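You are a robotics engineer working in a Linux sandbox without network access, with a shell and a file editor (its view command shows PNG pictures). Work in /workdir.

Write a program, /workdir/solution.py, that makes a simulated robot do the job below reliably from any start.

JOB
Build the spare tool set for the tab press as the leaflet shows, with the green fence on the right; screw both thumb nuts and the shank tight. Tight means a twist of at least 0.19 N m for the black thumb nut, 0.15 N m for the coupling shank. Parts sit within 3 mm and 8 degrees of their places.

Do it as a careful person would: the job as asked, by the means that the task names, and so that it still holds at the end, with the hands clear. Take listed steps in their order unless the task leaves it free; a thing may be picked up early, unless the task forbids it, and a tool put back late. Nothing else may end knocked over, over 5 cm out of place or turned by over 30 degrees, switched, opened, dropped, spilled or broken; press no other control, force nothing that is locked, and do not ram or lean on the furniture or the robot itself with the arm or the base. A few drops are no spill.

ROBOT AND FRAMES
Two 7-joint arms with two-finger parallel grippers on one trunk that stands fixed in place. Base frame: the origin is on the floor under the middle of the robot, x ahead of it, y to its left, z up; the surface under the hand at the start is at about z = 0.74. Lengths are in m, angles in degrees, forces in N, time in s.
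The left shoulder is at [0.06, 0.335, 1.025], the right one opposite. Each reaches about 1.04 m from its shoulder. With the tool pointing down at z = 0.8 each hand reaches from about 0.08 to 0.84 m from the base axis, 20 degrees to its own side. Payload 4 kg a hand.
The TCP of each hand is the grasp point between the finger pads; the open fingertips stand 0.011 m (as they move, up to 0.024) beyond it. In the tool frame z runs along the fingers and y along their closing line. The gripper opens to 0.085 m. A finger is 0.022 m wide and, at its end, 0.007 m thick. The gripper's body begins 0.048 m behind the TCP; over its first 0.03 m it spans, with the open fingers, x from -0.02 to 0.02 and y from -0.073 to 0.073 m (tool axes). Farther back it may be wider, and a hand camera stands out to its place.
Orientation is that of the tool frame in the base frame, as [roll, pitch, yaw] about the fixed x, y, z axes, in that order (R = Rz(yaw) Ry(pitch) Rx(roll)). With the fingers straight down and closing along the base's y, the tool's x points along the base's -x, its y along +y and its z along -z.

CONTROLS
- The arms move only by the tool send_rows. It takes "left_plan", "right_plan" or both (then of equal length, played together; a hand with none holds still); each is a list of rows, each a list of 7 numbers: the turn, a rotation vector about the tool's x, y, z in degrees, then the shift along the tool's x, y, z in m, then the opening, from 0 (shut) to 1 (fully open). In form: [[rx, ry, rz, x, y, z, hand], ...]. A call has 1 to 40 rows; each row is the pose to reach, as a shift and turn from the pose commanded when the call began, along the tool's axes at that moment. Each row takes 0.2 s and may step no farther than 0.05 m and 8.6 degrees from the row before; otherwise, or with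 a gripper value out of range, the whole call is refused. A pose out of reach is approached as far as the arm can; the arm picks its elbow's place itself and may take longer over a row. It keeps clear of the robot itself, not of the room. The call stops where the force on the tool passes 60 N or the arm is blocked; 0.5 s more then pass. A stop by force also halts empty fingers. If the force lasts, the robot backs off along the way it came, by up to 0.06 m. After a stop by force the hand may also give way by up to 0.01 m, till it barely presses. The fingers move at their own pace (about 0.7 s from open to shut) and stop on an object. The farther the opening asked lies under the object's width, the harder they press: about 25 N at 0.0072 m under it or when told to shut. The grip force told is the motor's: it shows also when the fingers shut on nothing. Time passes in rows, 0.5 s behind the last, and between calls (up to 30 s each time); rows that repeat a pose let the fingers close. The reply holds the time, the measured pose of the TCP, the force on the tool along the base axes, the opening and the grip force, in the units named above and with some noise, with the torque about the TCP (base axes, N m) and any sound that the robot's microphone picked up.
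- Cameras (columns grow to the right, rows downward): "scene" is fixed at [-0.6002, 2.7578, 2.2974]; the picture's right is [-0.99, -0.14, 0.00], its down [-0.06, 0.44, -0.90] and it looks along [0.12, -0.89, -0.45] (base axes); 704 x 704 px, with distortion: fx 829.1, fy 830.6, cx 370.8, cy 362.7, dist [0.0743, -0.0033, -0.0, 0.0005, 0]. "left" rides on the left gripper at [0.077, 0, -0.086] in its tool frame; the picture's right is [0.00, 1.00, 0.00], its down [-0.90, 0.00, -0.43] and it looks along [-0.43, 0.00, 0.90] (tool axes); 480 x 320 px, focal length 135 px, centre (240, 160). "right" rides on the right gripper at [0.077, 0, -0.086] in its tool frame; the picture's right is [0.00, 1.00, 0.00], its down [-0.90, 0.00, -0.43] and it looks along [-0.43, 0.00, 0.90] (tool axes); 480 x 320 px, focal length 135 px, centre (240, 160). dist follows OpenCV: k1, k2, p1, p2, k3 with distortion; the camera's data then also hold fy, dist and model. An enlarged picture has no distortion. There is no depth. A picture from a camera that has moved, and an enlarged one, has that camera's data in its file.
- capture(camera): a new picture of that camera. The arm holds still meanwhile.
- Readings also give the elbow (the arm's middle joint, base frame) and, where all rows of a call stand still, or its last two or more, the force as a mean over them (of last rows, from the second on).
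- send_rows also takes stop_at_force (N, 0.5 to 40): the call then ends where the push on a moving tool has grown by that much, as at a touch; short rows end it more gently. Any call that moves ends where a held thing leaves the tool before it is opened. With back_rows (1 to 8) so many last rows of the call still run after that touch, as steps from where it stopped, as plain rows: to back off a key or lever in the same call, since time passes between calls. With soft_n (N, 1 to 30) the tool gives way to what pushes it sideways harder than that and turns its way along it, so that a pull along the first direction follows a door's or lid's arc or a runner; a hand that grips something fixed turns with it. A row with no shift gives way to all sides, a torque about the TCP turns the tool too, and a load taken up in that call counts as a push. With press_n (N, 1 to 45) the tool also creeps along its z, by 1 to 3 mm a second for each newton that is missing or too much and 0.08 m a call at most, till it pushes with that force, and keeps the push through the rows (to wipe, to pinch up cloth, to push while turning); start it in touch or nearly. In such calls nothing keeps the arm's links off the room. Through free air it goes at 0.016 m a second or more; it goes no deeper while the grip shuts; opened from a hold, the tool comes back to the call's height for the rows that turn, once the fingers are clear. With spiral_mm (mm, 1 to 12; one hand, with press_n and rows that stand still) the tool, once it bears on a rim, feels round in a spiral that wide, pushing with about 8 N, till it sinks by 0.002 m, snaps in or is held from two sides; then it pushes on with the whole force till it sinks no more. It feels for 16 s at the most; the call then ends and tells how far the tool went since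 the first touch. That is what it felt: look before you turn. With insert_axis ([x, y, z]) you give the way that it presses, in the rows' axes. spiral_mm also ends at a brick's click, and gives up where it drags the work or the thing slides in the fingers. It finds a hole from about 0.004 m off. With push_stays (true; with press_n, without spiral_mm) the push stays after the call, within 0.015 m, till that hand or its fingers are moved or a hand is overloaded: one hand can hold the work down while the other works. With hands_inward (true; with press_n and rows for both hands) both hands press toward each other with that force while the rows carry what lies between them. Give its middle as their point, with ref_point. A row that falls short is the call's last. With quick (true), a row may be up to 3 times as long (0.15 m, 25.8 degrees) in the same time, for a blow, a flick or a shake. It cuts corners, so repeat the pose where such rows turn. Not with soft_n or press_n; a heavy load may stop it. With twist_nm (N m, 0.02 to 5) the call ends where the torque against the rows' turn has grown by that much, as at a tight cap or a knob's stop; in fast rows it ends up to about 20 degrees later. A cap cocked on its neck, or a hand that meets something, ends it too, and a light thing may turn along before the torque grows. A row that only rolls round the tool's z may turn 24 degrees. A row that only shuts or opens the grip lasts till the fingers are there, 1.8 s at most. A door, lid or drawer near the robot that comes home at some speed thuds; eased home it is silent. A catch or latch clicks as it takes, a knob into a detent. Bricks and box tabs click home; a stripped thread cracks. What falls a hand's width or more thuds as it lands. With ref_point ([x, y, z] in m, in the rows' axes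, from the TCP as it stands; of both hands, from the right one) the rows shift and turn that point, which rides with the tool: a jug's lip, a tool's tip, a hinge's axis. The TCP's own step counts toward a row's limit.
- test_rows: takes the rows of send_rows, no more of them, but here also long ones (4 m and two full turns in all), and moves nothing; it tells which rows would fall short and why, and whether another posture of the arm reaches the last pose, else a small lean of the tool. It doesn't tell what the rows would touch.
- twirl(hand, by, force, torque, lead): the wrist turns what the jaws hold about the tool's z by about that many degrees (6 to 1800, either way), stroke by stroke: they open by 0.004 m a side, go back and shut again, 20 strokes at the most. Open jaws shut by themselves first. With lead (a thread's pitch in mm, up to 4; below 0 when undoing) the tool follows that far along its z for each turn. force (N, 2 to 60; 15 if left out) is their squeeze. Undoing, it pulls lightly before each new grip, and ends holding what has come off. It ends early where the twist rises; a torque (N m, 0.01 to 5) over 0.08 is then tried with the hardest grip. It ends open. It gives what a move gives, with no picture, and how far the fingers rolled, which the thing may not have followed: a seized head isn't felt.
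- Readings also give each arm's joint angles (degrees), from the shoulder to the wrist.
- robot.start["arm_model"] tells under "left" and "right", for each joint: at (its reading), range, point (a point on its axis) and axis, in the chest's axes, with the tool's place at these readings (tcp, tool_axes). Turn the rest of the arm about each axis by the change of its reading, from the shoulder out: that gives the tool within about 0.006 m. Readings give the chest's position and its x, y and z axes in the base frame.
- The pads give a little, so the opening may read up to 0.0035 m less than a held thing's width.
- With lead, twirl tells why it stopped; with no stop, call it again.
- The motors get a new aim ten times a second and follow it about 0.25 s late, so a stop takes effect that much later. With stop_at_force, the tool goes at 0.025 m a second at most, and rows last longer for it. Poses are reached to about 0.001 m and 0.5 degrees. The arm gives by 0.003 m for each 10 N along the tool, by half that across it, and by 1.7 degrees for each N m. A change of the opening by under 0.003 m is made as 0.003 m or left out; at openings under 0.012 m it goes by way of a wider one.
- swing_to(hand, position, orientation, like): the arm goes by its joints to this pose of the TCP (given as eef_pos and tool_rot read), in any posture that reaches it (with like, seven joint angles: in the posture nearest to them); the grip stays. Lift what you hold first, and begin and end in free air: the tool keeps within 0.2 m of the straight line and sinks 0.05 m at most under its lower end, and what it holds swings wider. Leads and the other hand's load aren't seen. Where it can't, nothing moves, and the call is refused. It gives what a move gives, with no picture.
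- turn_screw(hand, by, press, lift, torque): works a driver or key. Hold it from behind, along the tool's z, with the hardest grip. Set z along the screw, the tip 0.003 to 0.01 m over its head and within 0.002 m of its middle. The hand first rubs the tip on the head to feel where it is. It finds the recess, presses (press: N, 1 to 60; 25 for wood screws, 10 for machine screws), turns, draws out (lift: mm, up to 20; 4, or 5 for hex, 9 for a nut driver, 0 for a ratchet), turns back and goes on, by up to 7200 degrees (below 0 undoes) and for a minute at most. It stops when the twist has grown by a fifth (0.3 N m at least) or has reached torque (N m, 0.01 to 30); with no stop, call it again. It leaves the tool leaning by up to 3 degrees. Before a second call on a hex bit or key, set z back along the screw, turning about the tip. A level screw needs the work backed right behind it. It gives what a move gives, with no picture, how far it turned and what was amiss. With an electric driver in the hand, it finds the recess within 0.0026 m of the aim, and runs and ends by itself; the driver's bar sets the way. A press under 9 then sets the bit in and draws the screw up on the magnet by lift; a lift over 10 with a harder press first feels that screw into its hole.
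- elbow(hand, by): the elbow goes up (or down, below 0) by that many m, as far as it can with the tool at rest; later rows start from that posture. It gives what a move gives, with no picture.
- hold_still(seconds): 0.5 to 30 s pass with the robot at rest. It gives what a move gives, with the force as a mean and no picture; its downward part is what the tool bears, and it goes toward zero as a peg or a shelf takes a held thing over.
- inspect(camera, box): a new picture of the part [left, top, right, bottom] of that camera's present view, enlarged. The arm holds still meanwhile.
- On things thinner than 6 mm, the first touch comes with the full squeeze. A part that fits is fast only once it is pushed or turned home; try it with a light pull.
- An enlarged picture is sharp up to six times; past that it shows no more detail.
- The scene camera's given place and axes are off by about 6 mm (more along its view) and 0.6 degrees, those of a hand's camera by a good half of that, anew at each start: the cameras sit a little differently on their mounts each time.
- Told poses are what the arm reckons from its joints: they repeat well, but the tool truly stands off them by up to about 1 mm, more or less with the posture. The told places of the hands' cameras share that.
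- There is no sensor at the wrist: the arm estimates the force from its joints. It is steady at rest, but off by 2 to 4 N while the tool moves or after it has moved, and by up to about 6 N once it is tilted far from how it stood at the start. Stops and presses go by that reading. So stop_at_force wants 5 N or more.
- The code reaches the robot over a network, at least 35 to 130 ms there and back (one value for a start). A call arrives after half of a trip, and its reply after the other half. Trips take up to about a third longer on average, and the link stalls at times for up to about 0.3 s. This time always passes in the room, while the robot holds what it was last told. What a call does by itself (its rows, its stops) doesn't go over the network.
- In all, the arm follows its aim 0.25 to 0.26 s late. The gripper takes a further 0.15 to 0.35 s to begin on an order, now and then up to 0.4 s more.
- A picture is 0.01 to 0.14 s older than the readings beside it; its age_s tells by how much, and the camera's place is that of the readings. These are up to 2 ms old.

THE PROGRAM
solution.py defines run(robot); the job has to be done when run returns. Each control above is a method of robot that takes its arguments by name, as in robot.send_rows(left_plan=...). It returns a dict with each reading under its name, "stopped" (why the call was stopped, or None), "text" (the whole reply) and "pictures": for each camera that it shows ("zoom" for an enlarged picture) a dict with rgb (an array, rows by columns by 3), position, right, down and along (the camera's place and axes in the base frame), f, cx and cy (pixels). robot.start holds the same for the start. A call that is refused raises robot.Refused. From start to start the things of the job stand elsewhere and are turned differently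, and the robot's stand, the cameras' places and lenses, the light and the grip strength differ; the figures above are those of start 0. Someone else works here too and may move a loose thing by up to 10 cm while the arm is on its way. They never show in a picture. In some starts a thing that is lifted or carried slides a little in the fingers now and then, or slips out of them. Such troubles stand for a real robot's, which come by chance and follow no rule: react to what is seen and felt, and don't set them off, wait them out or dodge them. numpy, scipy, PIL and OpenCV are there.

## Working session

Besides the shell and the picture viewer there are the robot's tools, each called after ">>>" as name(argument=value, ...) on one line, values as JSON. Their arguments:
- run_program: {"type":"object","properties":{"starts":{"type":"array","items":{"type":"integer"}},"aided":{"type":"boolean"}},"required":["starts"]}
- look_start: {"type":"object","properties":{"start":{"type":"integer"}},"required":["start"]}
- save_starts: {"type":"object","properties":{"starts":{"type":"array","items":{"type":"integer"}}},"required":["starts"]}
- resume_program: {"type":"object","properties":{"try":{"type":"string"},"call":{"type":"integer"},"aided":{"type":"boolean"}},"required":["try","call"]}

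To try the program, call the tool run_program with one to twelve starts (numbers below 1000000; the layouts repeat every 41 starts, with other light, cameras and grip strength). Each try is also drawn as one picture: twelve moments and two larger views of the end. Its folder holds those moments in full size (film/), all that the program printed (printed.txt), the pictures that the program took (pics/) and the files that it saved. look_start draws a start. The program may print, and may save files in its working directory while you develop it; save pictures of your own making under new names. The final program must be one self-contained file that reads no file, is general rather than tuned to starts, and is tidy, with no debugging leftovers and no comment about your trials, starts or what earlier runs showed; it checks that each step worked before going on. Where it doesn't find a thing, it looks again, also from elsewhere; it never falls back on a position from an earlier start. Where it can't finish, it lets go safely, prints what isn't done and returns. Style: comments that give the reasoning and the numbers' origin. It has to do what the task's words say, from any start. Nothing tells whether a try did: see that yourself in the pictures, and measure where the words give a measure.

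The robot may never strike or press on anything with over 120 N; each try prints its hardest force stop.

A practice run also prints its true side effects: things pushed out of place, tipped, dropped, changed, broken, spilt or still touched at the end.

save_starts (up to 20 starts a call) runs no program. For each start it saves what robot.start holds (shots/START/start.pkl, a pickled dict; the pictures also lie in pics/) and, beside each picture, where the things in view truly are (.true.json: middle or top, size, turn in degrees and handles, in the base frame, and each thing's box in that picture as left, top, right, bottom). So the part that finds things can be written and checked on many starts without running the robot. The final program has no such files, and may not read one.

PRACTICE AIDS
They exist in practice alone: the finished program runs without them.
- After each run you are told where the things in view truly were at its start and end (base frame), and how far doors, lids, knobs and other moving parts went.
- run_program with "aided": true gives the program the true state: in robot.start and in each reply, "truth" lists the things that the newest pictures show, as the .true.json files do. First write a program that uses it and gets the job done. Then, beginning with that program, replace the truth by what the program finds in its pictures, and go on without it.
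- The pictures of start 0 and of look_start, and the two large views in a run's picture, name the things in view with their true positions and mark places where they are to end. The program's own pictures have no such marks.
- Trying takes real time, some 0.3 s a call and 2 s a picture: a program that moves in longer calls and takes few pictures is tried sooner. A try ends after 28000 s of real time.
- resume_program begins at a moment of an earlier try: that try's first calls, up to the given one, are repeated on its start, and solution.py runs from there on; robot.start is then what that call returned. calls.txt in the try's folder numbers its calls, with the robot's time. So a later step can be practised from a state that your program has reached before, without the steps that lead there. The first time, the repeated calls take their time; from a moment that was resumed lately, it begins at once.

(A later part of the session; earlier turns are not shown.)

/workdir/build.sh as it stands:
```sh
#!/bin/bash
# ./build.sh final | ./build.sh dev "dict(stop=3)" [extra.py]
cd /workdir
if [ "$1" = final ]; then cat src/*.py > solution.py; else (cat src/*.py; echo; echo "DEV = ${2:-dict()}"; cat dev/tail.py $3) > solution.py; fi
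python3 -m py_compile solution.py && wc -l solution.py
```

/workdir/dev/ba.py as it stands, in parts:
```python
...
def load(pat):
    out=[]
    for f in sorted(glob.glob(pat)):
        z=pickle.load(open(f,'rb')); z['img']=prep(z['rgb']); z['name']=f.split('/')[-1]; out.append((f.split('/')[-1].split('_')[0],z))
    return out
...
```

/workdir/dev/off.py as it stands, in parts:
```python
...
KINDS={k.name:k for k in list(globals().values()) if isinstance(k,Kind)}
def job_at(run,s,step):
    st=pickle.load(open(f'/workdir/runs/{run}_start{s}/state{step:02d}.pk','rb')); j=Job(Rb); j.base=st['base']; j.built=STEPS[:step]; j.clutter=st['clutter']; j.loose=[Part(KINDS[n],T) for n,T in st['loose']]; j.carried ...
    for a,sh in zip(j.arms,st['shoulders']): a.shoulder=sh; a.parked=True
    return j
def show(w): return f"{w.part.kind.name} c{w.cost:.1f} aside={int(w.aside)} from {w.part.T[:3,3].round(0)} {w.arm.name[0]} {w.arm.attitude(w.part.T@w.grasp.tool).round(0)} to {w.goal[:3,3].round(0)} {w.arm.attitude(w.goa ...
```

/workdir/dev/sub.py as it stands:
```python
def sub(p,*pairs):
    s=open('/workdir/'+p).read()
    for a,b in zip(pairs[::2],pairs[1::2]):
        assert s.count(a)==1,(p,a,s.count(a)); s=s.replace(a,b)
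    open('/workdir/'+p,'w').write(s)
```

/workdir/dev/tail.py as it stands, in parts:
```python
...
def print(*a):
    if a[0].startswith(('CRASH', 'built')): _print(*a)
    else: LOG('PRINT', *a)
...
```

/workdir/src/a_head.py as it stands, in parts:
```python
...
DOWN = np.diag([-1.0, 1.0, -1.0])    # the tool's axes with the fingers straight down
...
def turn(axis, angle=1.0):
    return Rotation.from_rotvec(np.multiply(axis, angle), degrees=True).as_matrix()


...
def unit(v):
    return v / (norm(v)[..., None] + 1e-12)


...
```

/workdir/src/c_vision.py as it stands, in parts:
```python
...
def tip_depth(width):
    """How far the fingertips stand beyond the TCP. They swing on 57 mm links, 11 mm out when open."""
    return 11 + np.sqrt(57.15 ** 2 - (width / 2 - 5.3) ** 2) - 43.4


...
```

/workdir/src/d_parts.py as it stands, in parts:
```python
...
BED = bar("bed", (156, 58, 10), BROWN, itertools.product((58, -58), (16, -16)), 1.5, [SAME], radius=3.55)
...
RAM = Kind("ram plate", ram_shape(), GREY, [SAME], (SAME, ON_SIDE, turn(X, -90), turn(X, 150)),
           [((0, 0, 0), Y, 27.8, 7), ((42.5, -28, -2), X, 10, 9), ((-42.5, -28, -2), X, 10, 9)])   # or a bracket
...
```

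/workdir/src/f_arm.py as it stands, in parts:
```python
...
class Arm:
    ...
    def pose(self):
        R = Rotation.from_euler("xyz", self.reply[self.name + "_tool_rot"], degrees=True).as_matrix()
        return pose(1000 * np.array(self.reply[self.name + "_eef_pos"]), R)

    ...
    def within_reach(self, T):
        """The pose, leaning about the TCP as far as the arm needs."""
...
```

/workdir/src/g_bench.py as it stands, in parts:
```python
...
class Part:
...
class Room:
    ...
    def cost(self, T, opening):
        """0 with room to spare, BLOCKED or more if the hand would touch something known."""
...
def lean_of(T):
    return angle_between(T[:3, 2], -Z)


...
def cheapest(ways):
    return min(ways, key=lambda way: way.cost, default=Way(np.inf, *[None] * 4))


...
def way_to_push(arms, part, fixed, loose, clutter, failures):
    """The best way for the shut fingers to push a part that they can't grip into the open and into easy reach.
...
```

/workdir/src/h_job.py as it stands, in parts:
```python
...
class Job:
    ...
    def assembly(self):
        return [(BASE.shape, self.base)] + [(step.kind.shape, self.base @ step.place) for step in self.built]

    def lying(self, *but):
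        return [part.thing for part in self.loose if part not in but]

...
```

```bash
cd /workdir; cat dev/t45.py; cat dev/t43.py; cat src/f_arm.py
```

```text
from off import *
V=run_views('022',27,0); j=job_at('022',27,5)
if not os.path.exists('/tmp/j27.pk'):
    j.take_stock(V); pickle.dump(([(p.kind.name,p.T) for p in j.loose],j.clutter),open('/tmp/j27.pk','wb'))
L,j.clutter=pickle.load(open('/tmp/j27.pk','rb')); j.loose=[Part(KINDS[n],T) for n,T in L]
s=open('/workdir/src/g_bench.py').read(); s=s[s.index('def way_to_push'):s.index('def uprightness')]
assert 'behind = ' in s; s=s.replace("        behind = ","        print(round(angle%360),lengths[best],costs[best].round(1),hits[::3].round(0),space[cells(ends)][::3].round(0))\n        behind = ").replace("            if cost < cheapest(ways).cost:","            if angle%360>260 and angle%360<280: print('   ',arm.name,roll,round(cost,1),[round(room.cost(T,0)) for T in path])\n            if cost < cheapest(ways).cost:")
exec(s)
p=[p for p in j.loose if p.kind is BED][0]; ram=[q for q in j.loose if q.kind is RAM]; w=way_to_push(j.arms,p,j.assembly()+[ram[0].thing],j.lying(p,*ram),j.clutter,[]); print(show(w))
from off import *
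run=sys.argv[1]
for s in map(int,sys.argv[2:]):
  V=run_views(run,s,0); j=job_at(run,s,1); j.built=[]; j.carried=set(); t=time.time(); j.take_stock(V); out=[f'{s}: stock {time.time()-t:.0f}s n={len(j.loose)} min {min(p.merit for p in j.loose):.2f}']
  for step in STEPS:
    for k in range(5):
      try: r=j.plan(step)
      except Trouble as e: out.append(str(e)); j.built.append(step); break
      if r.aside or r.cost>7: out.append(f'{len(j.built)} {r.part.kind.name[-5:]} c{r.cost:.0f}'+('D' if r.grasp.pinch is None else 'a'*r.aside+f' w{r.grasp.pinch.width:.0f} sk{distance(r.grasp.tool,r.grasp.settled)[1]:.0f}'))
      if r.grasp.pinch is None: r.part.T=r.goal@inv(r.grasp.tool)
      elif r.aside: r.part.T=r.goal@inv(r.grasp.settled); j.carried.add(r.part.kind)
      else: j.loose.remove(r.part); j.built.append(step); break
    else: j.built.append(step); out.append('LOOP')
  print('; '.join(out),f'{time.time()-t:.0f}s',flush=True)
# ---------------------------------------------------------------------------------------------
# An arm with its hand and camera
# ---------------------------------------------------------------------------------------------

UPPER_ARM, FOREARM, HAND = 420.8, 314.3, 309.5   # from the arm model; the hand from the wrist to the TCP
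STRETCH = 729                                    # shoulder to wrist, 6 mm short of a straight arm
OPEN = 85.0
CLEAR = TABLE + 125                              # things travel this high: the finished set is 107 tall
SCATTER = np.diag(np.square([0.4] * 3 + [0.15] * 3))     # of the arm's landings about the commanded pose


@functools.lru_cache(None)
def hand_points(width):
    """Points on the faces of the hand, in the tool's frame, from pictures by the other hand."""
    tip, pad, boxes = tip_depth(width), width / 2, []
    for side in (1, -1):
        boxes += [(2.5, (-11, 11), (side * pad, side * (pad + 7)), (tip - 38, tip)),
                  (3, (-10, 10), (side * (pad + 7), side * (pad + 13)), (tip - 42, tip - 6)),
                  (5, (-15, 15), (side * pad, side * (pad + 29)), (tip - 60, tip - 42))]
    links = min(74, pad + 54)
    boxes += [(6, (-20, 20), (-links + 14, links - 14), (-100, -48)), (6, (-12, 12), (-links, links), (-95, -58)),
              (8, (-56, 38), (-38, 38), (-200, -82)), (8, (38, 100), (-22, 22), (-125, -78)),   # body, camera
              (12, (-47, 82), (-47, 47), (-330, -125))]
    points = []
    for gap, *sides in boxes:
        axes = [np.linspace(a, b, int(abs(b - a) / gap) + 2) for a, b in sides]
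        box = np.stack(np.meshgrid(*axes, indexing="ij"), -1)
        inner = np.zeros(box.shape[:3], bool)
        inner[1:-1, 1:-1, 1:-1] = True
        points.append(box[~inner])
    return np.vstack(points)


class Arm:
    def __init__(self, robot, name, side):
        self.robot, self.name, self.side = robot, name, side
        start = robot.start
        joint = np.array(start["arm_model"][name]["point"][1])
        self.shoulder = 1000 * (start["chest position"] + joint @ np.array(start["chest axes"]))
        self.focal = start["pictures"][name]["f"]
        self.mount = MOUNT.copy()
        self.reply = start
        self.aim = self.commanded = self.pose    # where it's meant to be, and the pose that rows start from
        self.doubt = SCATTER                     # the covariance of the latter, which the robot doesn't tell
        self.opening = OPEN
        self.load = None                         # the held part's shape and its pose in the tool's frame
        self.parked = False
        self.base = None                         # as this arm sees it; the arms disagree by up to 2 mm

    @property
    def pose(self):
        R = Rotation.from_euler("xyz", self.reply[self.name + "_tool_rot"], degrees=True).as_matrix()
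        return pose(1000 * np.array(self.reply[self.name + "_eef_pos"]), R)

    @property
    def width(self):
        return 1000 * self.reply[self.name + "_gripper_width"]

    def wrist(self, T):
        return T[:3, 3] - HAND * T[:3, 2] - self.shoulder

    def attitude(self, T):
        """The tool's lean from straight down and its roll. The roll is counted on through the
        range of the last joint, which ends where the camera points back at the shoulder."""
        lean, out = swing(-Z, T[:3, 2]), heading(self.wrist(T))
        roll = heading(turn(-lean) @ T[:3, :3] @ -X)
        return np.r_[lean, out + (roll - out) % 360]

    def strain(self, T):
        """How awkward the pose is with the elbow up: near 0 if it's easy, infinite if out of reach."""
        wrist = self.wrist(T)
        far, hinge = norm(wrist), unit(np.cross(Z, wrist))
        if not 290 < far <= STRETCH or T[1, 3] * self.side < -260:
            return np.inf
        bend = np.degrees(np.arccos((far ** 2 + FOREARM ** 2 - UPPER_ARM ** 2) / (2 * far * FOREARM)))
        forearm = turn(hinge, bend) @ unit(wrist)
        R = np.array([np.cross(hinge, forearm), hinge, forearm]) @ T[:3, :3]
        sign = np.copysign(1, R[0, 2])
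        twist, flex = heading(sign * R[:, 2]), angle_between(forearm, T[:3, 2])
        last = heading(sign * R[2] * (1, -1, 0))
        roll = 180 + heading(wrist) - self.attitude(T)[3]
        if flex > 110 or max(abs(last), abs(roll)) > 155 or abs(last - roll) > 120:    # limits: 117 and 175
            return np.inf
        return (max(0, far - 680) / 50 + max(0, abs(last) - 110) / 45 + (twist / 60) ** 2 + max(0, 25 - flex) / 15
                + max(0, -T[1, 3] * self.side) / 150)

    def within_reach(self, T):
        """The pose, leaning about the TCP as far as the arm needs."""
        for _ in range(240):
            if norm(self.wrist(T)) <= STRETCH:
                break
            towards = swing(T[:3, 2], T[:3, 3] - self.shoulder)
            T = pose(T[:3, 3], turn(unit(towards), 0.25) @ T[:3, :3])
        return T

    @property
    def holding(self):
        return self.opening == 0 and self.width > 2

    def call(self, control, **arguments):
        """Gives why the call was stopped, or None."""
        self.parked = False
        try:
            self.reply = getattr(self.robot, control)(**arguments)
        except self.robot.Refused as refusal:
            raise Trouble(f"{control} was refused: {refusal}")
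        return self.reply["stopped"]

    def restart(self):
        """Takes the measured pose for the commanded one, after the robot has moved by its own lights."""
        self.aim = self.commanded = self.pose
        self.doubt = 100 * SCATTER

    def carry_on(self, T):
        """Notes that the rows have led to T. An error in the turn shifts the tool more the farther it goes."""
        spread = np.eye(6)
        spread[:3, 3:] = np.radians(np.cross(np.eye(3), (T - self.commanded)[:3, 3])).T
        self.doubt = spread @ self.doubt @ spread.T + SCATTER / 200
        self.aim = self.commanded = T

    def settle(self):
        """Learns about the commanded pose from a landing in free air (a Kalman filter's update)."""
        off = np.r_[(self.pose - self.commanded)[:3, 3], turn_of(self.pose[:3, :3] @ self.commanded[:3, :3].T)]
        if off @ np.linalg.solve(self.doubt + SCATTER, off) > 60:
            self.doubt = 100 * SCATTER
        gain = self.doubt @ np.linalg.inv(self.doubt + SCATTER)
        self.commanded = nudged(self.commanded, gain @ off, pose(self.commanded[:3, 3]))
        self.doubt = self.doubt - gain @ self.doubt

    def play(self, poses, **options):
        """Goes through the poses, one a row. Tells whether a touch that was asked for ended it."""
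        while poses:
            rows, before = [], np.zeros(3)
            for T in poses[:40]:
                step = inv(self.commanded) @ T
                turned = turn_of(step[:3, :3])
                if rows and norm(turned - before) > 8.5:     # a row's limit; a new call counts from 0 again
                    break
                rows.append([*turned.tolist(), *(step[:3, 3] / 1000).tolist(), float(self.opening / OPEN)])
                before = turned
            stopped = self.call("send_rows", **{self.name + "_plan": rows}, **options)
            if stopped and "on the row's line" in stopped:
                return True
            if stopped or "press_n" in options:
                self.restart()
                if not options or "left the tool" in (stopped or ""):
                    raise Trouble(f"the {self.name} arm was {stopped}")
                return bool(stopped)
            self.carry_on(poses[len(rows) - 1])
            poses = poses[len(rows):]
        return False

    def move(self, *goals):
        """Goes through the goals in straight lines, in free air."""
        rows, path = [self.commanded], [self.aim]
        for goal in goals:
            a, b = np.r_[path[-1][:3, 3], self.attitude(path[-1])], np.r_[goal[:3, 3], self.attitude(goal)]
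            path = [self.within_reach(pose(q[:3], turn(q[3:6]) @ turn(Z, q[6]) @ DOWN))
                    for q in np.linspace(a, b, int(max(norm((b - a)[:3]) / 6, norm((b - a)[3:]))) + 2)[1:]]
            for T, following in zip(path, path[1:]):
                if np.any(np.greater(distance(rows[-1], following), (45, 8.2))):
                    rows.append(T)
            rows += path[-1:] * 2                # the arm lags, and would cut the corner
        self.play(rows[1:])
        if np.any(np.greater(distance(self.pose, self.aim), (12, 3))):
            self.restart()
            raise Trouble(f"the {self.name} arm fell short of its goal")
        self.settle()

    def raised(self, T):
        """The pose, high enough for the hand and its load to pass over everything on the bench."""
        points = hand_points(round(self.opening))
        if self.load:
            points = np.vstack([points, apply(self.load[1], self.load[0].points())])
        return shifted(T, Z * max(0, CLEAR - apply(T, points)[:, 2].min()))

    def travel(self, goal):
        """Goes up, across and down to the goal."""
        self.move(self.raised(self.aim), self.raised(goal), goal)

    def feel(self, shift, force, slow=()):
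        """Goes straight on till it meets that force. Rows are short at the distances `slow`, where a touch
        is likely, since the arm stops 0.25 s late. Returns how far it went."""
        start, length, ways = self.aim, norm(shift), [0]
        while ways[-1] < length:
            ways.append(min(length, ways[-1] + (1.5 if any(-6 < ways[-1] - s < 2 for s in slow) else 5)))
        touched = self.play([shifted(start, unit(shift) * way) for way in ways[1:]], stop_at_force=force)
        went = (self.pose - start)[:3, 3] @ unit(shift)
        if touched:
            self.carry_on(shifted(start, unit(shift) * went))
            self.doubt[:3, :3] += np.outer(unit(shift), unit(shift))
        return went

    def grip(self, opening):
        self.opening = float(np.clip(opening, 0, OPEN))
        self.play([self.aim] * 3)

    def swing(self, goal, joints):
        """Goes to the goal by its joints, into the posture nearest to those joint angles."""
        angles = Rotation.from_matrix(goal[:3, :3]).as_euler("xyz", degrees=True)
        self.call("swing_to", hand=self.name, position=(goal[:3, 3] / 1000).tolist(), orientation=angles.tolist(),
                  like=list(joints))
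        self.restart()

    def rise(self, height):
        """Goes straight up to that height, whatever the state of its wrist."""
        rise = max(0, height - self.aim[2, 3])
        self.play([self.within_reach(shifted(self.aim, z * Z)) for z in np.linspace(0, rise, int(rise / 20) + 2)[1:]])

    def park(self):
        """Goes to its own side, out of the other arm's way, and into a posture with the elbow up."""
        if not self.parked:
            self.rise(TABLE + 220)               # a swing may sink by 50 mm
            self.swing(pose((330, 520 * self.side, 1000), turn(Z, 200 * self.side) @ DOWN), (-35, 10, 0, 110, 0, 60, 0))
            self.parked = True

    def look(self, points=None, box=(0, 0, 480, 320)):
        """An enlarged picture of the points, or of that box of the camera's view."""
        if points is not None:
            q = apply(inv(self.pose @ self.mount), points)
            uv = (self.focal * q[:, :2] / np.maximum(q[:, 2:], 1) + SIZE / 2).clip(0, SIZE)
            half = SIZE / 2 * max(1 / 6, *(np.ptp(uv, axis=0) / SIZE))      # it's sharp up to six times
            middle = ((uv.min(0) + uv.max(0)) / 2).clip(half, SIZE - half)
            box = np.r_[middle - half, middle + half].clip(0, np.tile(SIZE, 2)).tolist()
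        picture = self.robot.inspect(camera=self.name, box=list(box))["pictures"]["zoom"]
        return View(picture, self.pose[:3, 3], self.width, self.mount)
```

```bash
cd /workdir/dev; export OMP_NUM_THREADS=1; cat > t46.py <<'EOF'
from off import *
j=job_at('022',27,5)
L,j.clutter=pickle.load(open('/tmp/j27.pk','rb')); j.loose=[Part(KINDS[n],T) for n,T in L]
s=open('/workdir/src/g_bench.py').read(); s=s[s.index('def way_to_push'):s.index('def uprightness')]
s=s.replace("            if cost < cheapest(ways).cost:","            if cost<40: print(round(angle%360),lengths[best],'   ',arm.name,roll,round(cost,1),round(lean_of(path[0])),'itself',round(itself.cost(path[0],0)),[round(room.cost(T,0)) for T in path])\n            if cost < cheapest(ways).cost:")
exec(s)
p=[p for p in j.loose if p.kind is BED][0]; ram=[q for q in j.loose if q.kind is RAM]; w=way_to_push(j.arms,p,j.assembly()+[ram[0].thing],j.lying(p,*ram),j.clutter,[]); print(show(w))
print(p.T.round(2), ram[0].T.round(2))
EOF
timeout 300 python3 t46.py
```

```text
225 20     right 0 39.0 22 itself 0 [63, 62, 62, 62, 61, 60, 59]
225 20     right 90 39.0 22 itself 0 [62, 62, 62, 62, 62, 61, 61]
225 20     right 270 39.0 22 itself 0 [62, 62, 62, 62, 62, 61, 61]
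247 20     left 0 28.0 8 itself 0 [58, 59, 60, 61, 61, 61, 60]
247 20     left 180 28.0 8 itself 0 [58, 59, 60, 61, 61, 61, 60]
bed c69.6 aside=1 from [755.   8. 745.] l [ -0.   0.   0. 202.] to [726.  78. 767.] [  0.  -0.   0. 202.]
[[  0.    -1.     0.   754.88]
 [  1.     0.     0.     8.38]
 [ -0.     0.     1.   745.  ]
 [  0.     0.     0.     1.  ]] [[ -0.13  -0.72  -0.69 807.63]
 [  0.99  -0.1   -0.09  22.3 ]
 [ -0.    -0.69   0.72 755.81]
 [  0.     0.     0.     1.  ]]
```

```bash
cd /workdir/dev; export OMP_NUM_THREADS=1; timeout 300 python3 t45.py; diff <(sed -n '/^def way_to_push/,/^def uprightness/p' ../src_old6/g_bench.py) <(sed -n '/^def way_to_push/,/^def uprightness/p' ../src/g_bench.py)
```

```text
90 125 27.0 [ 0.  0.  0.  0.  0.  0. 11. 10. 10.  8.] [39. 37. 35. 33. 31. 29. 29. 33. 42. 41.]
112 20 19.9 [  0.   0.   0.   0.  59.  97. 103. 116. 113. 106.] [39. 43. 39. 35. 30. 24. 20. 14. 16. 28.]
135 20 25.1 [  0.   0.  61. 147. 171. 165. 173. 200. 275. 257.] [39. 40. 30. 20. 10.  0.  0.  0.  0.  0.]
157 20 49.4 [  0.   0. 148. 232. 229. 281. 388. 352. 333. 323.] [39. 36. 22.  9.  0.  0.  0.  0.  0.  0.]
180 20 70.4 [  0.   0. 147. 215. 235. 309. 446. 446. 448. 448.] [39. 34. 20.  4.  0.  0.  0.  0.  0.  0.]
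202 20 44.1 [  0.   0. 123. 169. 169. 201. 318. 310. 302. 294.] [39. 36. 21.  8.  0.  0.  0.  0.  0.  0.]
225 20 30.3 [  0.   0.  64. 107. 145. 145. 153. 183. 238. 223.] [39. 39. 27. 16.  6.  0.  0.  2. 10. 21.]
247 20 24.4 [  0.   0.   0.   0.  83.  77.  93. 101.  95.  89.] [39. 44. 36. 30. 22. 18. 17. 26. 39. 51.]
270 80 14.6 [ 0.  0.  0.  0.  0.  0. 29. 42. 12. 12.] [39. 41. 43. 45. 46. 47. 50. 55. 40. 25.]
    left 0 inf [0, 0, 0, 0, 0, 0, 0]
    left 90 inf [0, 0, 0, 0, 0, 0, 0]
    left 180 inf [0, 0, 0, 0, 0, 0, 0]
    left 270 inf [0, 0, 0, 0, 0, 0, 0]
    right 0 inf [0, 0, 0, 0, 0, 0, 0]
    right 90 inf [0, 0, 0, 0, 0, 0, 0]
    right 180 inf [0, 0, 0, 0, 0, 0, 0]
    right 270 inf [0, 0, 0, 0, 0, 0, 0]
292 20 68.3 [  0.  25.  55.  81. 105. 107. 117. 115. 114.  32.] [39. 35. 31. 28. 24. 20. 22. 33. 46. 42.]
315 20 129.1 [  0.  61. 141. 151. 122.  93. 121. 178. 210. 113.] [39. 30. 21. 12.  3.  0.  0.  7. 14. 24.]
337 20 182.8 [  0.  85. 165. 143. 116. 242. 298. 167. 107. 125.] [39. 26. 14.  0.  0.  0.  3.  0.  0.  0.]
360 20 219.3 [  0. 113. 178. 156. 189. 353. 318. 132. 158. 180.] [39. 24.  9.  0.  0.  0.  0.  0.  0. 10.]
22 20 209.6 [  0. 107. 180. 157. 124. 277. 302. 159.  78. 118.] [39. 25. 10.  0.  0.  0.  0.  0.  0.  0.]
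45 20 151.0 [  0.  73. 163. 161. 111.  99. 158. 254. 234. 158.] [39. 27. 15.  3.  0.  0.  0.  9. 20. 30.]
67 20 81.9 [  0.  36.  86. 109. 117. 123. 120. 118. 132. 150.] [39. 31. 24. 17.  9.  2.  0.  6. 18. 32.]
bed c69.6 aside=1 from [755.   8. 745.] l [ -0.   0.   0. 202.] to [726.  78. 767.] [  0.  -0.   0. 202.]
2c2
<     """The best way for the shut fingers to push a part into the open, where it leaves them no room to grip.
---
>     """The best way for the shut fingers to push a part that they can't grip into the open and into easy reach.
4c4,5
<     heights, room = np.maximum(height_map(fixed), clutter), Room(fixed + loose, clutter)
---
>     heights = np.maximum(height_map(fixed), clutter)
>     room, itself = Room(fixed + loose, clutter), Room([part.thing], clutter * 0)
14c15,16
<                  + (part.kind.pinches[0].width / 2 + 25 - space[cells(ends)]).clip(0))     # a finger needs 25 mm
---
>                  + (part.kind.pinches[0].width / 2 + 25 - space[cells(ends)]).clip(0)      # a finger needs 25 mm
>                  + (np.min([norm((ends - arm.shoulder)[:, :2]) for arm in arms], 0) - STRETCH).clip(0) / 4)
17c19,20
<         tip = (middle - behind * ahead) * (1, 1, 0) + (floor + 2) * Z
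---
>         track = [(middle + (way - behind) * ahead) * (1, 1, 0) + (floor + 2) * Z
>                  for way in np.linspace(0, lengths[best] + 5, 7)]
19,25c22,28
<             upright = [pose(tip + way * ahead + tip_depth(0) * Z, turn(Z, angle + roll) @ DOWN)
<                        for way in np.linspace(0, lengths[best] + 5, 7)]
<             # The hand leans about its fingertips, as far as the farther end needs; their edge dips 0.2 mm a degree.
<             leaning = max((arm.within_reach(T) for T in upright[::6]), key=lean_of)
<             lift = (0.2 * lean_of(leaning) - tip_depth(0)) * Z
<             path = [backed(pose(T[:3, 3] + lift, leaning[:3, :3]), tip_depth(0)) for T in upright]
<             cost = costs[best] + max(map(arm.strain, path[::3])) + lean_of(leaning) / 2 + bad_omen(path[0], failures)
---
>             # The hand leans as far as the farther end needs, and the fingertips' lowest edge does the pushing.
>             R = max((arm.within_reach(pose(at + tip_depth(0) * Z, turn(Z, angle + roll) @ DOWN)) for at in track[::6]),
>                     key=lean_of)[:3, :3]
>             corners = np.array([R @ (x, y, tip_depth(0)) for x in (-11, 11) for y in (-7, 7)])
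>             lowest = corners[:, 2].min()
>             path = [pose(at - np.r_[corners[corners[:, 2] < lowest + 2, :2].mean(0), lowest], R) for at in track]
>             cost = costs[best] + max(map(arm.strain, path[::3])) + lean_of(path[0]) / 3 + bad_omen(path[0], failures)
27c30
<                 cost += max(room.cost(T, 0) for T in path)
---
>                 cost += max(itself.cost(path[0], 0), *(room.cost(T, 0) for T in path))
```

```bash
cd /workdir/dev; export OMP_NUM_THREADS=1; python3 - <<'EOF'
from sub import sub
sub('src/g_bench.py',
"""            R = max((arm.within_reach(pose(at + tip_depth(0) * Z, turn(Z, angle + roll) @ DOWN)) for at in track[::6]),
                    key=lean_of)[:3, :3]
""",
"""            reaches = [at + tip_depth(0) * Z + 13 * unit((at - arm.shoulder) * (1, 1, 0)) for at in track[::6]]
            R = max((arm.within_reach(pose(at, turn(Z, angle + roll) @ DOWN)) for at in reaches), key=lean_of)[:3, :3]
""",
"            # The hand leans as far as the farther end needs, and the fingertips' lowest edge does the pushing.\n",
"            # The hand leans as far as the farther end needs. The fingertips' lowest edge does the pushing,\n            # and that is up to 13 mm nearer than their middle.\n")
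EOF
timeout 300 python3 t45.py | tail -16; (timeout 400 python3 t43.py 022 24 > /tmp/a24.txt &  timeout 400 python3 t43.py 022 27 > /tmp/a27.txt; wait; cat /tmp/a24.txt /tmp/a27.txt); awk 'length>120' ../src/*.py
```

```text
    left 0 18.6 [0, 0, 0, 0, 0, 0, 0]
    left 90 inf [0, 0, 0, 0, 0, 0, 0]
    left 180 18.5 [0, 0, 0, 0, 0, 0, 0]
    left 270 18.5 [0, 0, 0, 0, 0, 0, 0]
    right 0 23.0 [0, 0, 0, 0, 0, 0, 0]
    right 90 inf [0, 0, 0, 0, 0, 0, 0]
    right 180 23.3 [0, 0, 0, 0, 0, 0, 0]
    right 270 23.0 [0, 0, 0, 0, 0, 0, 0]
292 20 68.3 [  0.  25.  55.  81. 105. 107. 117. 115. 114.  32.] [39. 35. 31. 28. 24. 20. 22. 33. 46. 42.]
315 20 129.1 [  0.  61. 141. 151. 122.  93. 121. 178. 210. 113.] [39. 30. 21. 12.  3.  0.  0.  7. 14. 24.]
337 20 182.8 [  0.  85. 165. 143. 116. 242. 298. 167. 107. 125.] [39. 26. 14.  0.  0.  0.  3.  0.  0.  0.]
360 20 219.3 [  0. 113. 178. 156. 189. 353. 318. 132. 158. 180.] [39. 24.  9.  0.  0.  0.  0.  0.  0. 10.]
22 20 209.6 [  0. 107. 180. 157. 124. 277. 302. 159.  78. 118.] [39. 25. 10.  0.  0.  0.  0.  0.  0.  0.]
45 20 151.0 [  0.  73. 163. 161. 111.  99. 158. 254. 234. 158.] [39. 27. 15.  3.  0.  0.  0.  9. 20. 30.]
67 20 81.9 [  0.  36.  86. 109. 117. 123. 120. 118. 132. 150.] [39. 31. 24. 17.  9.  2.  0.  6. 18. 32.]
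bed c18.5 aside=1 from [755.   8. 745.] l [-4. -8.  0. 90.] to [758.  20. 768.] [-4. -8.  0. 90.]
24: stock 35s n=17 min 0.50; 0 lator c5a w23 sk0; 5 bed c8a w58 sk0; 11 b nut c4a w25 sk0; 13 leeve c3a w20 sk0; 14 plate c4a w10 sk0; 15 shank c8a w25 sk0; 16 guard c7a w4 sk0 76s
27: stock 34s n=17 min 0.54; 0 lator c4a w4 sk0; 5 plate c5a w10 sk0; 5 bed c10a w58 sk0; 15 shank c22a w25 sk0; 15 shank c7a w25 sk0; 16 guard c10 w4 sk12 65s
```

```bash
cd /workdir; cat dev/tail.py; cat dev/tr.sh dev/lg.sh; ./build.sh dev "dict(limit=2400)"
```

```text
# ======== development only ========
_print = print
def print(*a):
    if a[0].startswith(('CRASH', 'built')): _print(*a)
    else: LOG('PRINT', *a)
import pickle, time, traceback, os, sys
_L = open('log.txt', 'w'); _t0 = time.time(); _n = [0]; _job = [None]
np.set_printoptions(suppress=True, linewidth=200, precision=2)
def LOG(*a): _print(*a, file=_L, flush=True)
def _p6(T): return np.r_[T[:3, 3], turn_of(T[:3, :3])].round(2)
_call = Arm.call
def call(self, control, **kw):
    t = time.time(); r = _call(self, control, **kw); n = self.name; _n[0] += 1; R = self.reply
    rows = kw.get(n + '_plan'); o = {k: v for k, v in kw.items() if k not in (n + '_plan', 'hand', 'position', 'orientation', 'like')}
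    LOG(f"  #{_n[0]} t={R['time_s']} ({time.time()-t:.1f}s) {n[0]} {control if not rows else len(rows)} {o or ''} p={self.pose[:3,3].round(1)} att={self.attitude(self.pose).round(0)} w={self.width:.1f} F={R[n+'_wrist_force']} Mz={R[n+'_moment'][2]}" + (f" q={[round(x) for x in R[n+'_joint angles']]}" if (r and 'as much as' not in r) or DEV.get('q') else ''), ('STOP ' + (r[:14] if 'as much as' in r else r[:260])) if r else '')
    extra = [l for l in R['text'].split('\n') if not l.startswith(('time_s', 'left_', 'right_', 'chest', 'stopped in', 'truth')) and 'joints allow' not in l]
    if extra: LOG('     |', ' | '.join(extra)[:600])
    return r
Arm.call = call
_views = []
_look = Arm.look
def look(self, points=None, box=(0, 0, 480, 320)):
    insp = self.robot.inspect; keep = {}
    class R:
        def inspect(s, **kw): keep['r'] = insp(**kw); return keep['r']
    robot, self.robot = self.robot, R()
    try: v = _look(self, points, box)
    finally: self.robot = robot
    _note(keep['r']); _n[0] += 1; z = keep['r']['pictures']['zoom']; v.rgb = z['rgb']; v.n = _n[0]
    pickle.dump(dict(z, tcp=self.pose[:3, 3], w=self.width, hand=self.name, mount=self.mount.copy()), open(f'v{_n[0]:03d}.pkl', 'wb'))
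    return v
Arm.look = look
def _draw(v, items, others=()):
    im = np.ascontiguousarray(v.rgb[:, :, ::-1]).copy()
    for shape, T in items:
        _, uv, n = v.outline(shape, T, others)
        if not len(uv): continue
        o, st = v.edges_near(uv, n, 3)
        for u, oo, s in zip(uv, o, st): cv2.circle(im, tuple((u * 16).astype(int)), 8, (0, 255, 0) if abs(oo) < 1.5 and s > 0.04 else (0, 0, 255), -1, cv2.LINE_AA, 4)
    return im
_fit = fit; _best = {}
def fit(shape, T, views, spread, reaches=(4, 3, 2, 1.5, 1, 0.7, 0.5, 0.5), others=(), axes=np.eye(3)):
    U, share = _fit(shape, T, views, spread, reaches, others, axes)
    if len(views) == 1 and reaches[-1] < 0.8 and len(reaches) != 7 or len(views) == 1 and reaches[0] < 4 and reaches[-1] < 0.8:
        v = views[0]; key = (v.n, id(shape))
        if share > _best.get(key, -1):
            _best[key] = share; im = _draw(v, [(shape, U)], others); cv2.putText(im, f'      {share:.2f}', (3, 14), 0, 0.5, (0, 255, 255), 1); cv2.imwrite(f'f{v.n:03d}.jpg', im)
            LOG(f'    fit v{v.n} {share:.2f} moved', np.r_[(U - T)[:3, 3] @ axes, turn_of(U[:3, :3] @ T[:3, :3].T) @ axes], 'spread', spread[2])
    return U, share
_merit = merit; _lastmerit = [0]
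def merit(kind, T, views, others=()):
    m = _lastmerit[0] = _merit(kind, T, views, others)
    if sys._getframe(1).f_code.co_name == 'see_placed':
        v = views[0]; im = _draw(v, [(kind.shape, T)], others); cv2.putText(im, f'      m {m:.2f}', (3, 30), 0, 0.5, (0, 255, 255), 1); cv2.imwrite(f'f{v.n:03d}.jpg', im); LOG(f'    merit v{v.n} {kind.name} {m:.2f} at {T[:3,3].round(1)} up {uprightness(kind, T):.0f}')
    return m
_refit = refit
def refit(kind, T0, views, spread, others):
    m, T = _refit(kind, T0, views, spread, others); v = views[-1]
    im = _draw(v, [(kind.shape, T)], others); cv2.putText(im, f'      m {m:.2f}', (3, 30), 0, 0.5, (0, 255, 255), 1); cv2.imwrite(f'f{v.n:03d}.jpg', im); LOG(f'    merit v{v.n} {kind.name} {m:.2f} at {T[:3,3].round(1)} up {uprightness(kind, T):.0f} moved {distance(T, T0)[0]:.1f}')
    return m, T
_truth = {}
def _note(reply):
    for t in reply.get('truth') or []: _truth[t['name'], round(t['centre'][0], 2), round(t['centre'][1], 2)] = t
_sv = Job.survey
def survey(self, attempt):
    _truth.clear(); pickle.dump(_state() if _job[0] else None, open(f'survey{_n[0]:04d}.pk', 'wb')); _sv(self, attempt)
    pickle.dump(dict(truth=list(_truth.values()), n=_n[0]), open(f'truth{_n[0]:04d}.pk', 'wb'))
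    for k in self.carried & {s.kind for s in STEPS[len(self.built):]}:
        w = k.name.split()[-1 if k is not RAM else 0]
        for t in _truth.values():
            if t['name'].endswith(w) or k is RAM and w in t['name'] or k is RISER and 'riser' in t['name']: LOG('   truth', t['name'], [round(1000 * x) for x in t['centre']], 'yaw', t.get('yaw'), 'tilt', t.get('tilt'))
Job.survey = survey
_bi = Job.build_in; _drops = {}
def build_in(self, way, step, guesses):
    if 'drops' in DEV and not _drops:
        rng = np.random.default_rng(int(abs(self.arms[0].focal * 1000 + self.arms[0].shoulder.sum() * 1000 + self.base[0, 3])) + DEV.get('seed', 0)); _drops[-1] = None
        for i in DEV['drops'] if isinstance(DEV['drops'], list) else rng.choice(DEV.get('among', 16), DEV['drops'], replace=False): _drops[int(i)] = rng.uniform((-110, -85), (110, 85))
    xy = _drops.pop(len(self.built), None)
    if xy is None: return _bi(self, way, step, guesses)
    arm = way.arm; goal = pose(apply(self.base, (*xy, 0)), turn(Z, 25) @ way.goal[:3, :3])
    arm.travel(arm.raised(goal)); arm.grip(OPEN); arm.load = None; LOG(f'DROP {step.kind.name} at base {xy.round()} = {goal[:2,3].round()}')
    raise Trouble('injected drop')
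Job.build_in = build_in
def _wrap(name, show):
    f = getattr(Job, name)
    def g(self, *a, **k):
        t = time.time(); _job[0] = self
        r = f(self, *a, **k)
        LOG(f'{name} [{time.time()-t:.0f}s]', show(self, a, r)); return r
    setattr(Job, name, g)
_wrap('calibrate', lambda s, a, r: f'{a[0].name} base {_p6(s.base)} mount {_p6(inv(MOUNT) @ a[0].mount)}')
_wrap('take_stock', lambda s, a, r: '\n' + '\n'.join(f'   {p.kind.name} {p.T[:3,3].round(0)} yaw {heading(p.T[:3,0]):.0f} up {uprightness(p.kind, p.T):.0f} m {p.merit:.2f}' for p in s.loose))
_wrap('plan', lambda s, a, r: f'''=== {len(s.built)} {r.part.kind.name} c{r.cost:.1f} aside={int(r.aside)} from {r.part.T[:3,3].round(0)} {r.arm.name[0]} {r.arm.attitude(r.part.T @ r.grasp.tool).round(0)} {"PUSH" if r.grasp.pinch is None else f"w{r.grasp.pinch.width:.0f} skew {distance(r.grasp.tool, r.grasp.settled)[1]:.0f}"} to {r.goal[:3,3].round(0)} {r.arm.attitude(r.goal).round(0)}''')
_sh = Job.see_held
def see_held(self, arm, kind, guesses=()):
    self._before = arm.load[1] if arm.load else None; return _sh(self, arm, kind, guesses)
Job.see_held = see_held
_wrap('see_held', lambda s, a, r: f'{a[1].name} vs guess (tool axes) {(a[0].load[1] - s._before)[:3,3]} {turn_of(a[0].load[1][:3,:3] @ s._before[:3,:3].T)} {r}')
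_wrap('see_base', lambda s, a, r: _p6(s.base))
_wrap('see_placed', lambda s, a, r: f'RESULT {a[1].kind.name} h={r if r is None else round(r, 1)} merit {_lastmerit[0]:.2f}')
_wrap('screw', lambda s, a, r: r)
_T = Trouble.__init__
def _tinit(self, *a):
    _T(self, *a); LOG('TROUBLE', sys._getframe(1).f_code.co_name, str(a[0])[:130])
Trouble.__init__ = _tinit
if DEV.get('noscrew'):
    def _noscrew(self, arm, step, goal, back_off, hard): raise _Skip
    class _Skip(Exception): pass
    Job.screw = _noscrew; _fin = Job.finish
    def finish(self, step):
        try: return _fin(self, step)
        except _Skip: return True
    Job.finish = finish
_wrap('lower', lambda s, a, r: f'{r} off {(a[0].pose - a[2])[:3,3]}')
def _state():
    j = _job[0]; kinds = [k for k in globals().values() if isinstance(k, Kind)]
    return dict(carried=[k.name for k in j.carried], fumbled=[k.name for k in j.fumbled], base=j.base, built=len(j.built), loose=[(p.kind.name, p.T) for p in j.loose], clutter=j.clutter, mounts=[a.mount for a in j.arms], aims=[a.aim for a in j.arms], parked=[a.parked for a in j.arms], openings=[a.opening for a in j.arms], n=_n[0], commanded=[(a.commanded, a.doubt) for a in j.arms], bases=[a.base for a in j.arms], replies=[{k: v for k, v in a.reply.items() if k != 'pictures'} for a in j.arms], shoulders=[a.shoulder for a in j.arms])
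_do = Job.do
def do(self, step):
    _job[0] = self; pickle.dump(_state(), open(f'state{len(self.built):02d}.pk', 'wb')); LOG(f'STEP {len(self.built)} after call {_n[0]}')
    if len(self.built) >= DEV.get('stop', 99): raise Trouble('dev stop')
    return _do(self, step)
Job.do = do
_run = run
def _resume(robot):
    st = pickle.load(open(DEV['state'], 'rb')); kinds = {k.name: k for k in globals().values() if isinstance(k, Kind)}
    class Rb: start = pickle.load(open('/workdir/shots/0/start.pkl', 'rb'))
    DEV['resumed'] = True
    j = _job[0] = Job(Rb); j.base = st['base']; j.built = STEPS[:st['built']]; j.loose = [Part(kinds[n], T) for n, T in st['loose']]; j.clutter = st['clutter']; _n[0] = st['n']
    for i, a in enumerate(j.arms):
        a.robot = robot; a.mount[:] = st['mounts'][i]; a.aim = st['aims'][i]; a.parked = st['parked'][i]; a.opening = st['openings'][i]; a.commanded, a.doubt = st['commanded'][i] if 'commanded' in st else (a.aim, 10 * SCATTER); a.base = st['bases'][i]; a.reply = st['replies'][i]; a.shoulder = st['shoulders'][i]
    j.carried = {kinds[n] for n in st.get('carried', [])}; j.fumbled |= {kinds[n] for n in st.get('fumbled', [])}
    if 'experiment' in globals(): return experiment(j, robot)
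    try:
        for step in STEPS[st['built']:]: j.do(step); j.built.append(step)
    except Trouble as e: print('Not done:', e)
    for a in j.arms: a.park()
def _alarm(*a): raise RuntimeError('watchdog')
def run(robot):
    import signal
    try: signal.signal(signal.SIGALRM, _alarm); signal.alarm(DEV.get('limit', 4500))
    except Exception as e: LOG('no watchdog', e)
    try: (_resume if 'state' in DEV else _run)(robot)
    except Exception: LOG(traceback.format_exc()); print('CRASH', traceback.format_exc()[-300:])
    LOG(f'END real {time.time()-_t0:.0f}s built', len(_job[0].built) if _job[0] else None); print('built', len(_job[0].built) if _job[0] else None)
#!/bin/bash
# compact list of troubles per start
for d in /workdir/runs/$1_start${2:-*}; do python3 - $d <<'P'
import sys,re,itertools
step=None;out=[];n=0;end="HUNG"
for l in open(sys.argv[1]+'/log.txt'):
    if l.startswith('STEP'): step=l.split()[1]
    m=re.match(r' +#(\d+)',l)
    if m: n=m.group(1)
    if l.startswith('TROUBLE'):
        t=l.split(None,2)[2].strip(); t=re.sub(r'the (left|right) arm was stopped in row.*: the held thing left.*','SLIP',t)
        t=t.replace("isn't seen where it was",'UNSEEN').replace('the fingers met something on their way to','BUMP').replace('the ','')[:50]
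        out.append((step,t,n))
    if 'Error' in l: out.append((step,l.strip()[:80],n))
    if l.startswith('END'): end=l.split()[2]+' b'+l.split()[-1]
print(sys.argv[1].split('start')[1],end,'; '.join(f"{k[0]}@{g[0][2]} {k[1]}"+(f' x{len(g)}' if len(g)>1 else '') for k,g in ((k,list(g)) for k,g in itertools.groupby(out,lambda o:o[:2]))))
P
done
#!/bin/bash
# lg.sh RUN START [from-regex to-regex [maxlines]] ; without range: summary
f=/workdir/runs/$1_start$2/log.txt
if [ -z "$3" ]; then grep -h "^plan\|^lower.*False\|RESULT\|^screw\|TROUBLE\|END\|Trace\|Error\|heard" $f | cut -c1-150 | sed 's/  */ /g' | head -${N:-70}
else sed -n "/$3/,/$4/p" $f | grep -v "att=\[ *-\?0\. *-8\. *0\. 180" | cut -c1-${W:-190} | sed 's/  */ /g' | head -${5:-45}; fi
1921 solution.py
```

>>> run_program(starts=[32,38,24,27], aided=true)

```text
start 32: the program ran to its end; ended at 1011 s after 422 calls; force stops 0; side effects: none; picture: runs/024_start32/film.png
truly, at the start (base frame, m): tool base middle [0.544, 0.036, 0.782], turned -85.0 degrees; anvil insulator middle [0.478, -0.124, 0.75], turned -20.0 degrees; bakelite bed middle [0.66, 0.055, 0.745], turned -90.0 degrees; steel anvil middle [0.435, 0.059, 0.748], turned 76.0 degrees; riser bar middle [0.311, 0.198, 0.745], turned 68.0 degrees; end stop middle [0.483, 0.233, 0.744], turned -75.0 degrees; slotted clamp middle [0.446, 0.165, 0.743], turned -68.0 degrees; setting sleeve middle [0.792, -0.249, 0.762], turned -78.0 degrees; steel anvil middle [0.659, -0.125, 0.748], turned 22.0 degrees; riser bar middle [0.385, 0.229, 0.745], turned -164.0 degrees; side fence middle [0.587, 0.286, 0.744], turned 171.0 degrees; slotted clamp middle [0.312, 0.267, 0.743], turned -129.0 degrees; setting sleeve middle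 [0.771, -0.172, 0.762], turned -131.0 degrees; ram plate middle [0.717, 0.084, 0.756], turned -94.0 degrees; smoked guard middle [0.678, 0.276, 0.769], turned -108.0 degrees; black thumb nut middle [0.722, -0.093, 0.747], turned 157.0 degrees
truly, at the end (base frame, m): tool base middle [0.544, 0.036, 0.782], turned -85.0 degrees; anvil insulator middle [0.58, 0.039, 0.766], turned -85.0 degrees; bakelite bed middle [0.53, 0.034, 0.772], turned -85.0 degrees; steel anvil middle [0.582, 0.018, 0.769], turned 95.0 degrees; riser bar middle [0.535, -0.023, 0.761], turned 95.0 degrees; end stop middle [0.525, 0.092, 0.781], turned -85.0 degrees; slotted clamp middle [0.526, 0.092, 0.788], turned -85.0 degrees; setting sleeve middle [0.792, -0.249, 0.762], turned -78.0 degrees; steel anvil middle [0.578, 0.06, 0.769], turned 95.0 degrees; riser bar middle [0.525, 0.092, 0.761], turned -85.0 degrees; side fence middle [0.535, -0.023, 0.781], turned -85.0 degrees; slotted clamp middle [0.535, -0.024, 0.788], turned -85.0 degrees; setting sleeve middle [0.771, -0.172, 0.762], turned -131.0 degrees; ram plate middle [0.448, -0.196, 0.758], turned -150.0 degrees; smoked guard middle [0.678, 0.276, 0.769], turned -108.0 degrees; black thumb nut middle [0.509, 0.091, 0.799], turned -147.0 degrees
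       ~~~~~~~~~~~~~^^^^^^^^^^^^^^^^^^^^
  File "solution.py", line 1914, in _alarm
    def _alarm(*a): raise RuntimeError('watchdog')
                    ^^^^^^^^^^^^^^^^^^^^^^^^^^^^^^
RuntimeError: watchdog

built 10

start 38: the program ran to its end; ended at 1148 s after 527 calls; force stops 0; side effects: none; picture: runs/024_start38/film.png
truly, at the start (base frame, m): tool base middle [0.589, 0.006, 0.782], turned -88.0 degrees; anvil insulator middle [0.783, -0.255, 0.75], turned 18.0 degrees; bakelite bed middle [0.709, -0.012, 0.745], turned -82.0 degrees; steel anvil middle [0.486, 0.076, 0.748], turned -62.0 degrees; riser bar middle [0.406, 0.255, 0.745], turned -121.0 degrees; end stop middle [0.478, -0.026, 0.744], turned -101.0 degrees; slotted clamp middle [0.577, -0.149, 0.743], turned 79.0 degrees; setting sleeve middle [0.512, 0.18, 0.762], turned -173.0 degrees; steel anvil middle [0.679, -0.144, 0.748], turned 160.0 degrees; riser bar middle [0.428, 0.198, 0.745], turned -72.0 degrees; side fence middle [0.622, 0.237, 0.744], turned 29.0 degrees; slotted clamp middle [0.879, 0.274, 0.743], turned -148.0 degrees; setting sleeve middle [0.483, -0.084, 0.762], turned -86.0 degrees; ram plate middle [0.794, 0.042, 0.765], turned -87.0 degrees; smoked guard middle [0.754, 0.207, 0.769], turned -97.0 degrees; black thumb nut middle [0.781, -0.125, 0.747], turned 156.0 degrees
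truly, at the end (base frame, m): tool base middle [0.589, 0.006, 0.782], turned -88.0 degrees; anvil insulator middle [0.626, 0.007, 0.766], turned -88.0 degrees; bakelite bed middle [0.576, 0.005, 0.772], turned 92.0 degrees; steel anvil middle [0.627, -0.013, 0.769], turned 92.0 degrees; riser bar middle [0.578, -0.053, 0.761], turned -88.0 degrees; end stop middle [0.574, 0.063, 0.781], turned -88.0 degrees; slotted clamp middle [0.574, 0.063, 0.789], turned 92.0 degrees; setting sleeve middle [0.512, 0.18, 0.762], turned -173.0 degrees; steel anvil middle [0.625, 0.028, 0.769], turned -88.0 degrees; riser bar middle [0.574, 0.063, 0.761], turned -88.0 degrees; side fence middle [0.578, -0.053, 0.781], turned 92.0 degrees; slotted clamp middle [0.879, 0.274, 0.743], turned -148.0 degrees; setting sleeve middle [0.483, -0.084, 0.762], turned -86.0 degrees; ram plate middle [0.794, 0.042, 0.765], turned -87.0 degrees; smoked guard middle [0.45, 0.02, 0.765], turned -60.0 degrees; black thumb nut middle [0.781, -0.125, 0.747], turned 156.0 degrees
       ~~~~~~~~~~~~~^^^^^^^^^^^^^^^^^^^^
  File "solution.py", line 1914, in _alarm
    def _alarm(*a): raise RuntimeError('watchdog')
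                    ^^^^^^^^^^^^^^^^^^^^^^^^^^^^^^
RuntimeError: watchdog

built 9

start 24: the program ran to its end; ended at 1096 s after 480 calls; force stops 0; side effects: none; picture: runs/024_start24/film.png
truly, at the start (base frame, m): tool base middle [0.612, 0.099, 0.782], turned 30.0 degrees; anvil insulator middle [0.839, -0.14, 0.75], turned -179.0 degrees; bakelite bed middle [0.76, 0.105, 0.745], turned -90.0 degrees; steel anvil middle [0.514, -0.176, 0.748], turned 165.0 degrees; riser bar middle [0.454, 0.396, 0.745], turned -93.0 degrees; end stop middle [0.548, 0.385, 0.744], turned -151.0 degrees; slotted clamp middle [0.613, 0.329, 0.743], turned -164.0 degrees; setting sleeve middle [0.733, -0.152, 0.762], turned 52.0 degrees; steel anvil middle [0.515, -0.038, 0.748], turned 64.0 degrees; riser bar middle [0.648, 0.238, 0.745], turned 156.0 degrees; side fence middle [0.721, 0.327, 0.744], turned -85.0 degrees; slotted clamp middle [0.735, 0.272, 0.743], turned -72.0 degrees; setting sleeve middle [0.446, -0.038, 0.762], turned 22.0 degrees; ram plate middle [0.821, 0.102, 0.761], turned -99.0 degrees; smoked guard middle [0.843, 0.254, 0.769], turned -68.0 degrees; black thumb nut middle [0.771, -0.048, 0.747], turned -103.0 degrees
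truly, at the end (base frame, m): tool base middle [0.613, 0.095, 0.782], turned 32.0 degrees; anvil insulator middle [0.594, 0.126, 0.766], turned -148.0 degrees; bakelite bed middle [0.621, 0.083, 0.772], turned -149.0 degrees; steel anvil middle [0.612, 0.137, 0.769], turned -148.0 degrees; riser bar middle [0.67, 0.114, 0.761], turned -148.0 degrees; end stop middle [0.548, 0.385, 0.744], turned -151.0 degrees; slotted clamp middle [0.613, 0.329, 0.743], turned -164.0 degrees; setting sleeve middle [0.733, -0.152, 0.762], turned 52.0 degrees; steel anvil middle [0.577, 0.116, 0.769], turned -148.0 degrees; riser bar middle [0.572, 0.053, 0.761], turned -148.0 degrees; side fence middle [0.721, 0.327, 0.744], turned -85.0 degrees; slotted clamp middle [0.735, 0.272, 0.743], turned -72.0 degrees; setting sleeve middle [0.446, -0.038, 0.762], turned 22.0 degrees; ram plate middle [0.821, 0.102, 0.761], turned -99.0 degrees; smoked guard middle [0.843, 0.254, 0.769], turned -68.0 degrees; black thumb nut middle [0.771, -0.048, 0.747], turned -103.0 degrees
CRASH , -1, inside - rim) for rim in (ring, (ring + 3 * ends) / 4)], 0)
                           ~~~~~~~~~~~~^^^^^^^^^^^^^^^^^^^^^^^^^^
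  File "solution.py", line 1914, in _alarm
    def _alarm(*a): raise RuntimeError('watchdog')
                    ^^^^^^^^^^^^^^^^^^^^^^^^^^^^^^
RuntimeError: watchdog

built 5

start 27: the program ran to its end; ended at 1025 s after 434 calls; force stops 0; side effects: none; picture: runs/024_start27/film.png
truly, at the start (base frame, m): tool base middle [0.645, 0.019, 0.782], turned 93.0 degrees; anvil insulator middle [0.805, -0.232, 0.75], turned -26.0 degrees; bakelite bed middle [0.755, 0.009, 0.745], turned -90.0 degrees; steel anvil middle [0.772, -0.162, 0.748], turned 165.0 degrees; riser bar middle [0.52, 0.029, 0.745], turned -165.0 degrees; end stop middle [0.432, 0.093, 0.744], turned 124.0 degrees; slotted clamp middle [0.602, 0.14, 0.743], turned -111.0 degrees; setting sleeve middle [0.678, -0.284, 0.762], turned -111.0 degrees; steel anvil middle [0.501, 0.111, 0.748], turned 128.0 degrees; riser bar middle [0.503, 0.307, 0.745], turned 133.0 degrees; side fence middle [0.74, 0.261, 0.744], turned -12.0 degrees; slotted clamp middle [0.681, 0.179, 0.743], turned -180.0 degrees; setting sleeve middle [0.724, -0.276, 0.762], turned 119.0 degrees; ram plate middle [0.814, 0.023, 0.756], turned 98.0 degrees; smoked guard middle [0.816, 0.219, 0.769], turned -104.0 degrees; black thumb nut middle [0.662, -0.17, 0.747], turned 34.0 degrees
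truly, at the end (base frame, m): tool base middle [0.645, 0.019, 0.782], turned 93.0 degrees; anvil insulator middle [0.608, 0.017, 0.766], turned 93.0 degrees; bakelite bed middle [0.658, 0.019, 0.772], turned 93.0 degrees; steel anvil middle [0.607, 0.038, 0.769], turned -88.0 degrees; riser bar middle [0.661, -0.038, 0.761], turned 93.0 degrees; end stop middle [0.661, -0.039, 0.781], turned 93.0 degrees; slotted clamp middle [0.656, 0.078, 0.788], turned -87.0 degrees; setting sleeve middle [0.678, -0.284, 0.762], turned -111.0 degrees; steel anvil middle [0.609, -0.004, 0.769], turned 93.0 degrees; riser bar middle [0.656, 0.077, 0.761], turned 93.0 degrees; side fence middle [0.656, 0.077, 0.781], turned 93.0 degrees; slotted clamp middle [0.661, -0.039, 0.788], turned -87.0 degrees; setting sleeve middle [0.724, -0.276, 0.762], turned 119.0 degrees; ram plate middle [0.454, -0.007, 0.758], turned 28.0 degrees; smoked guard middle [0.816, 0.219, 0.769], turned -104.0 degrees; black thumb nut middle [0.678, -0.038, 0.799], turned 100.0 degrees
       ~~~~~~~~~~~~~^^^^^^^^^^^^^^^^^^^^
  File "solution.py", line 1914, in _alarm
    def _alarm(*a): raise RuntimeError('watchdog')
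                    ^^^^^^^^^^^^^^^^^^^^^^^^^^^^^^
RuntimeError: watchdog

built 10
```

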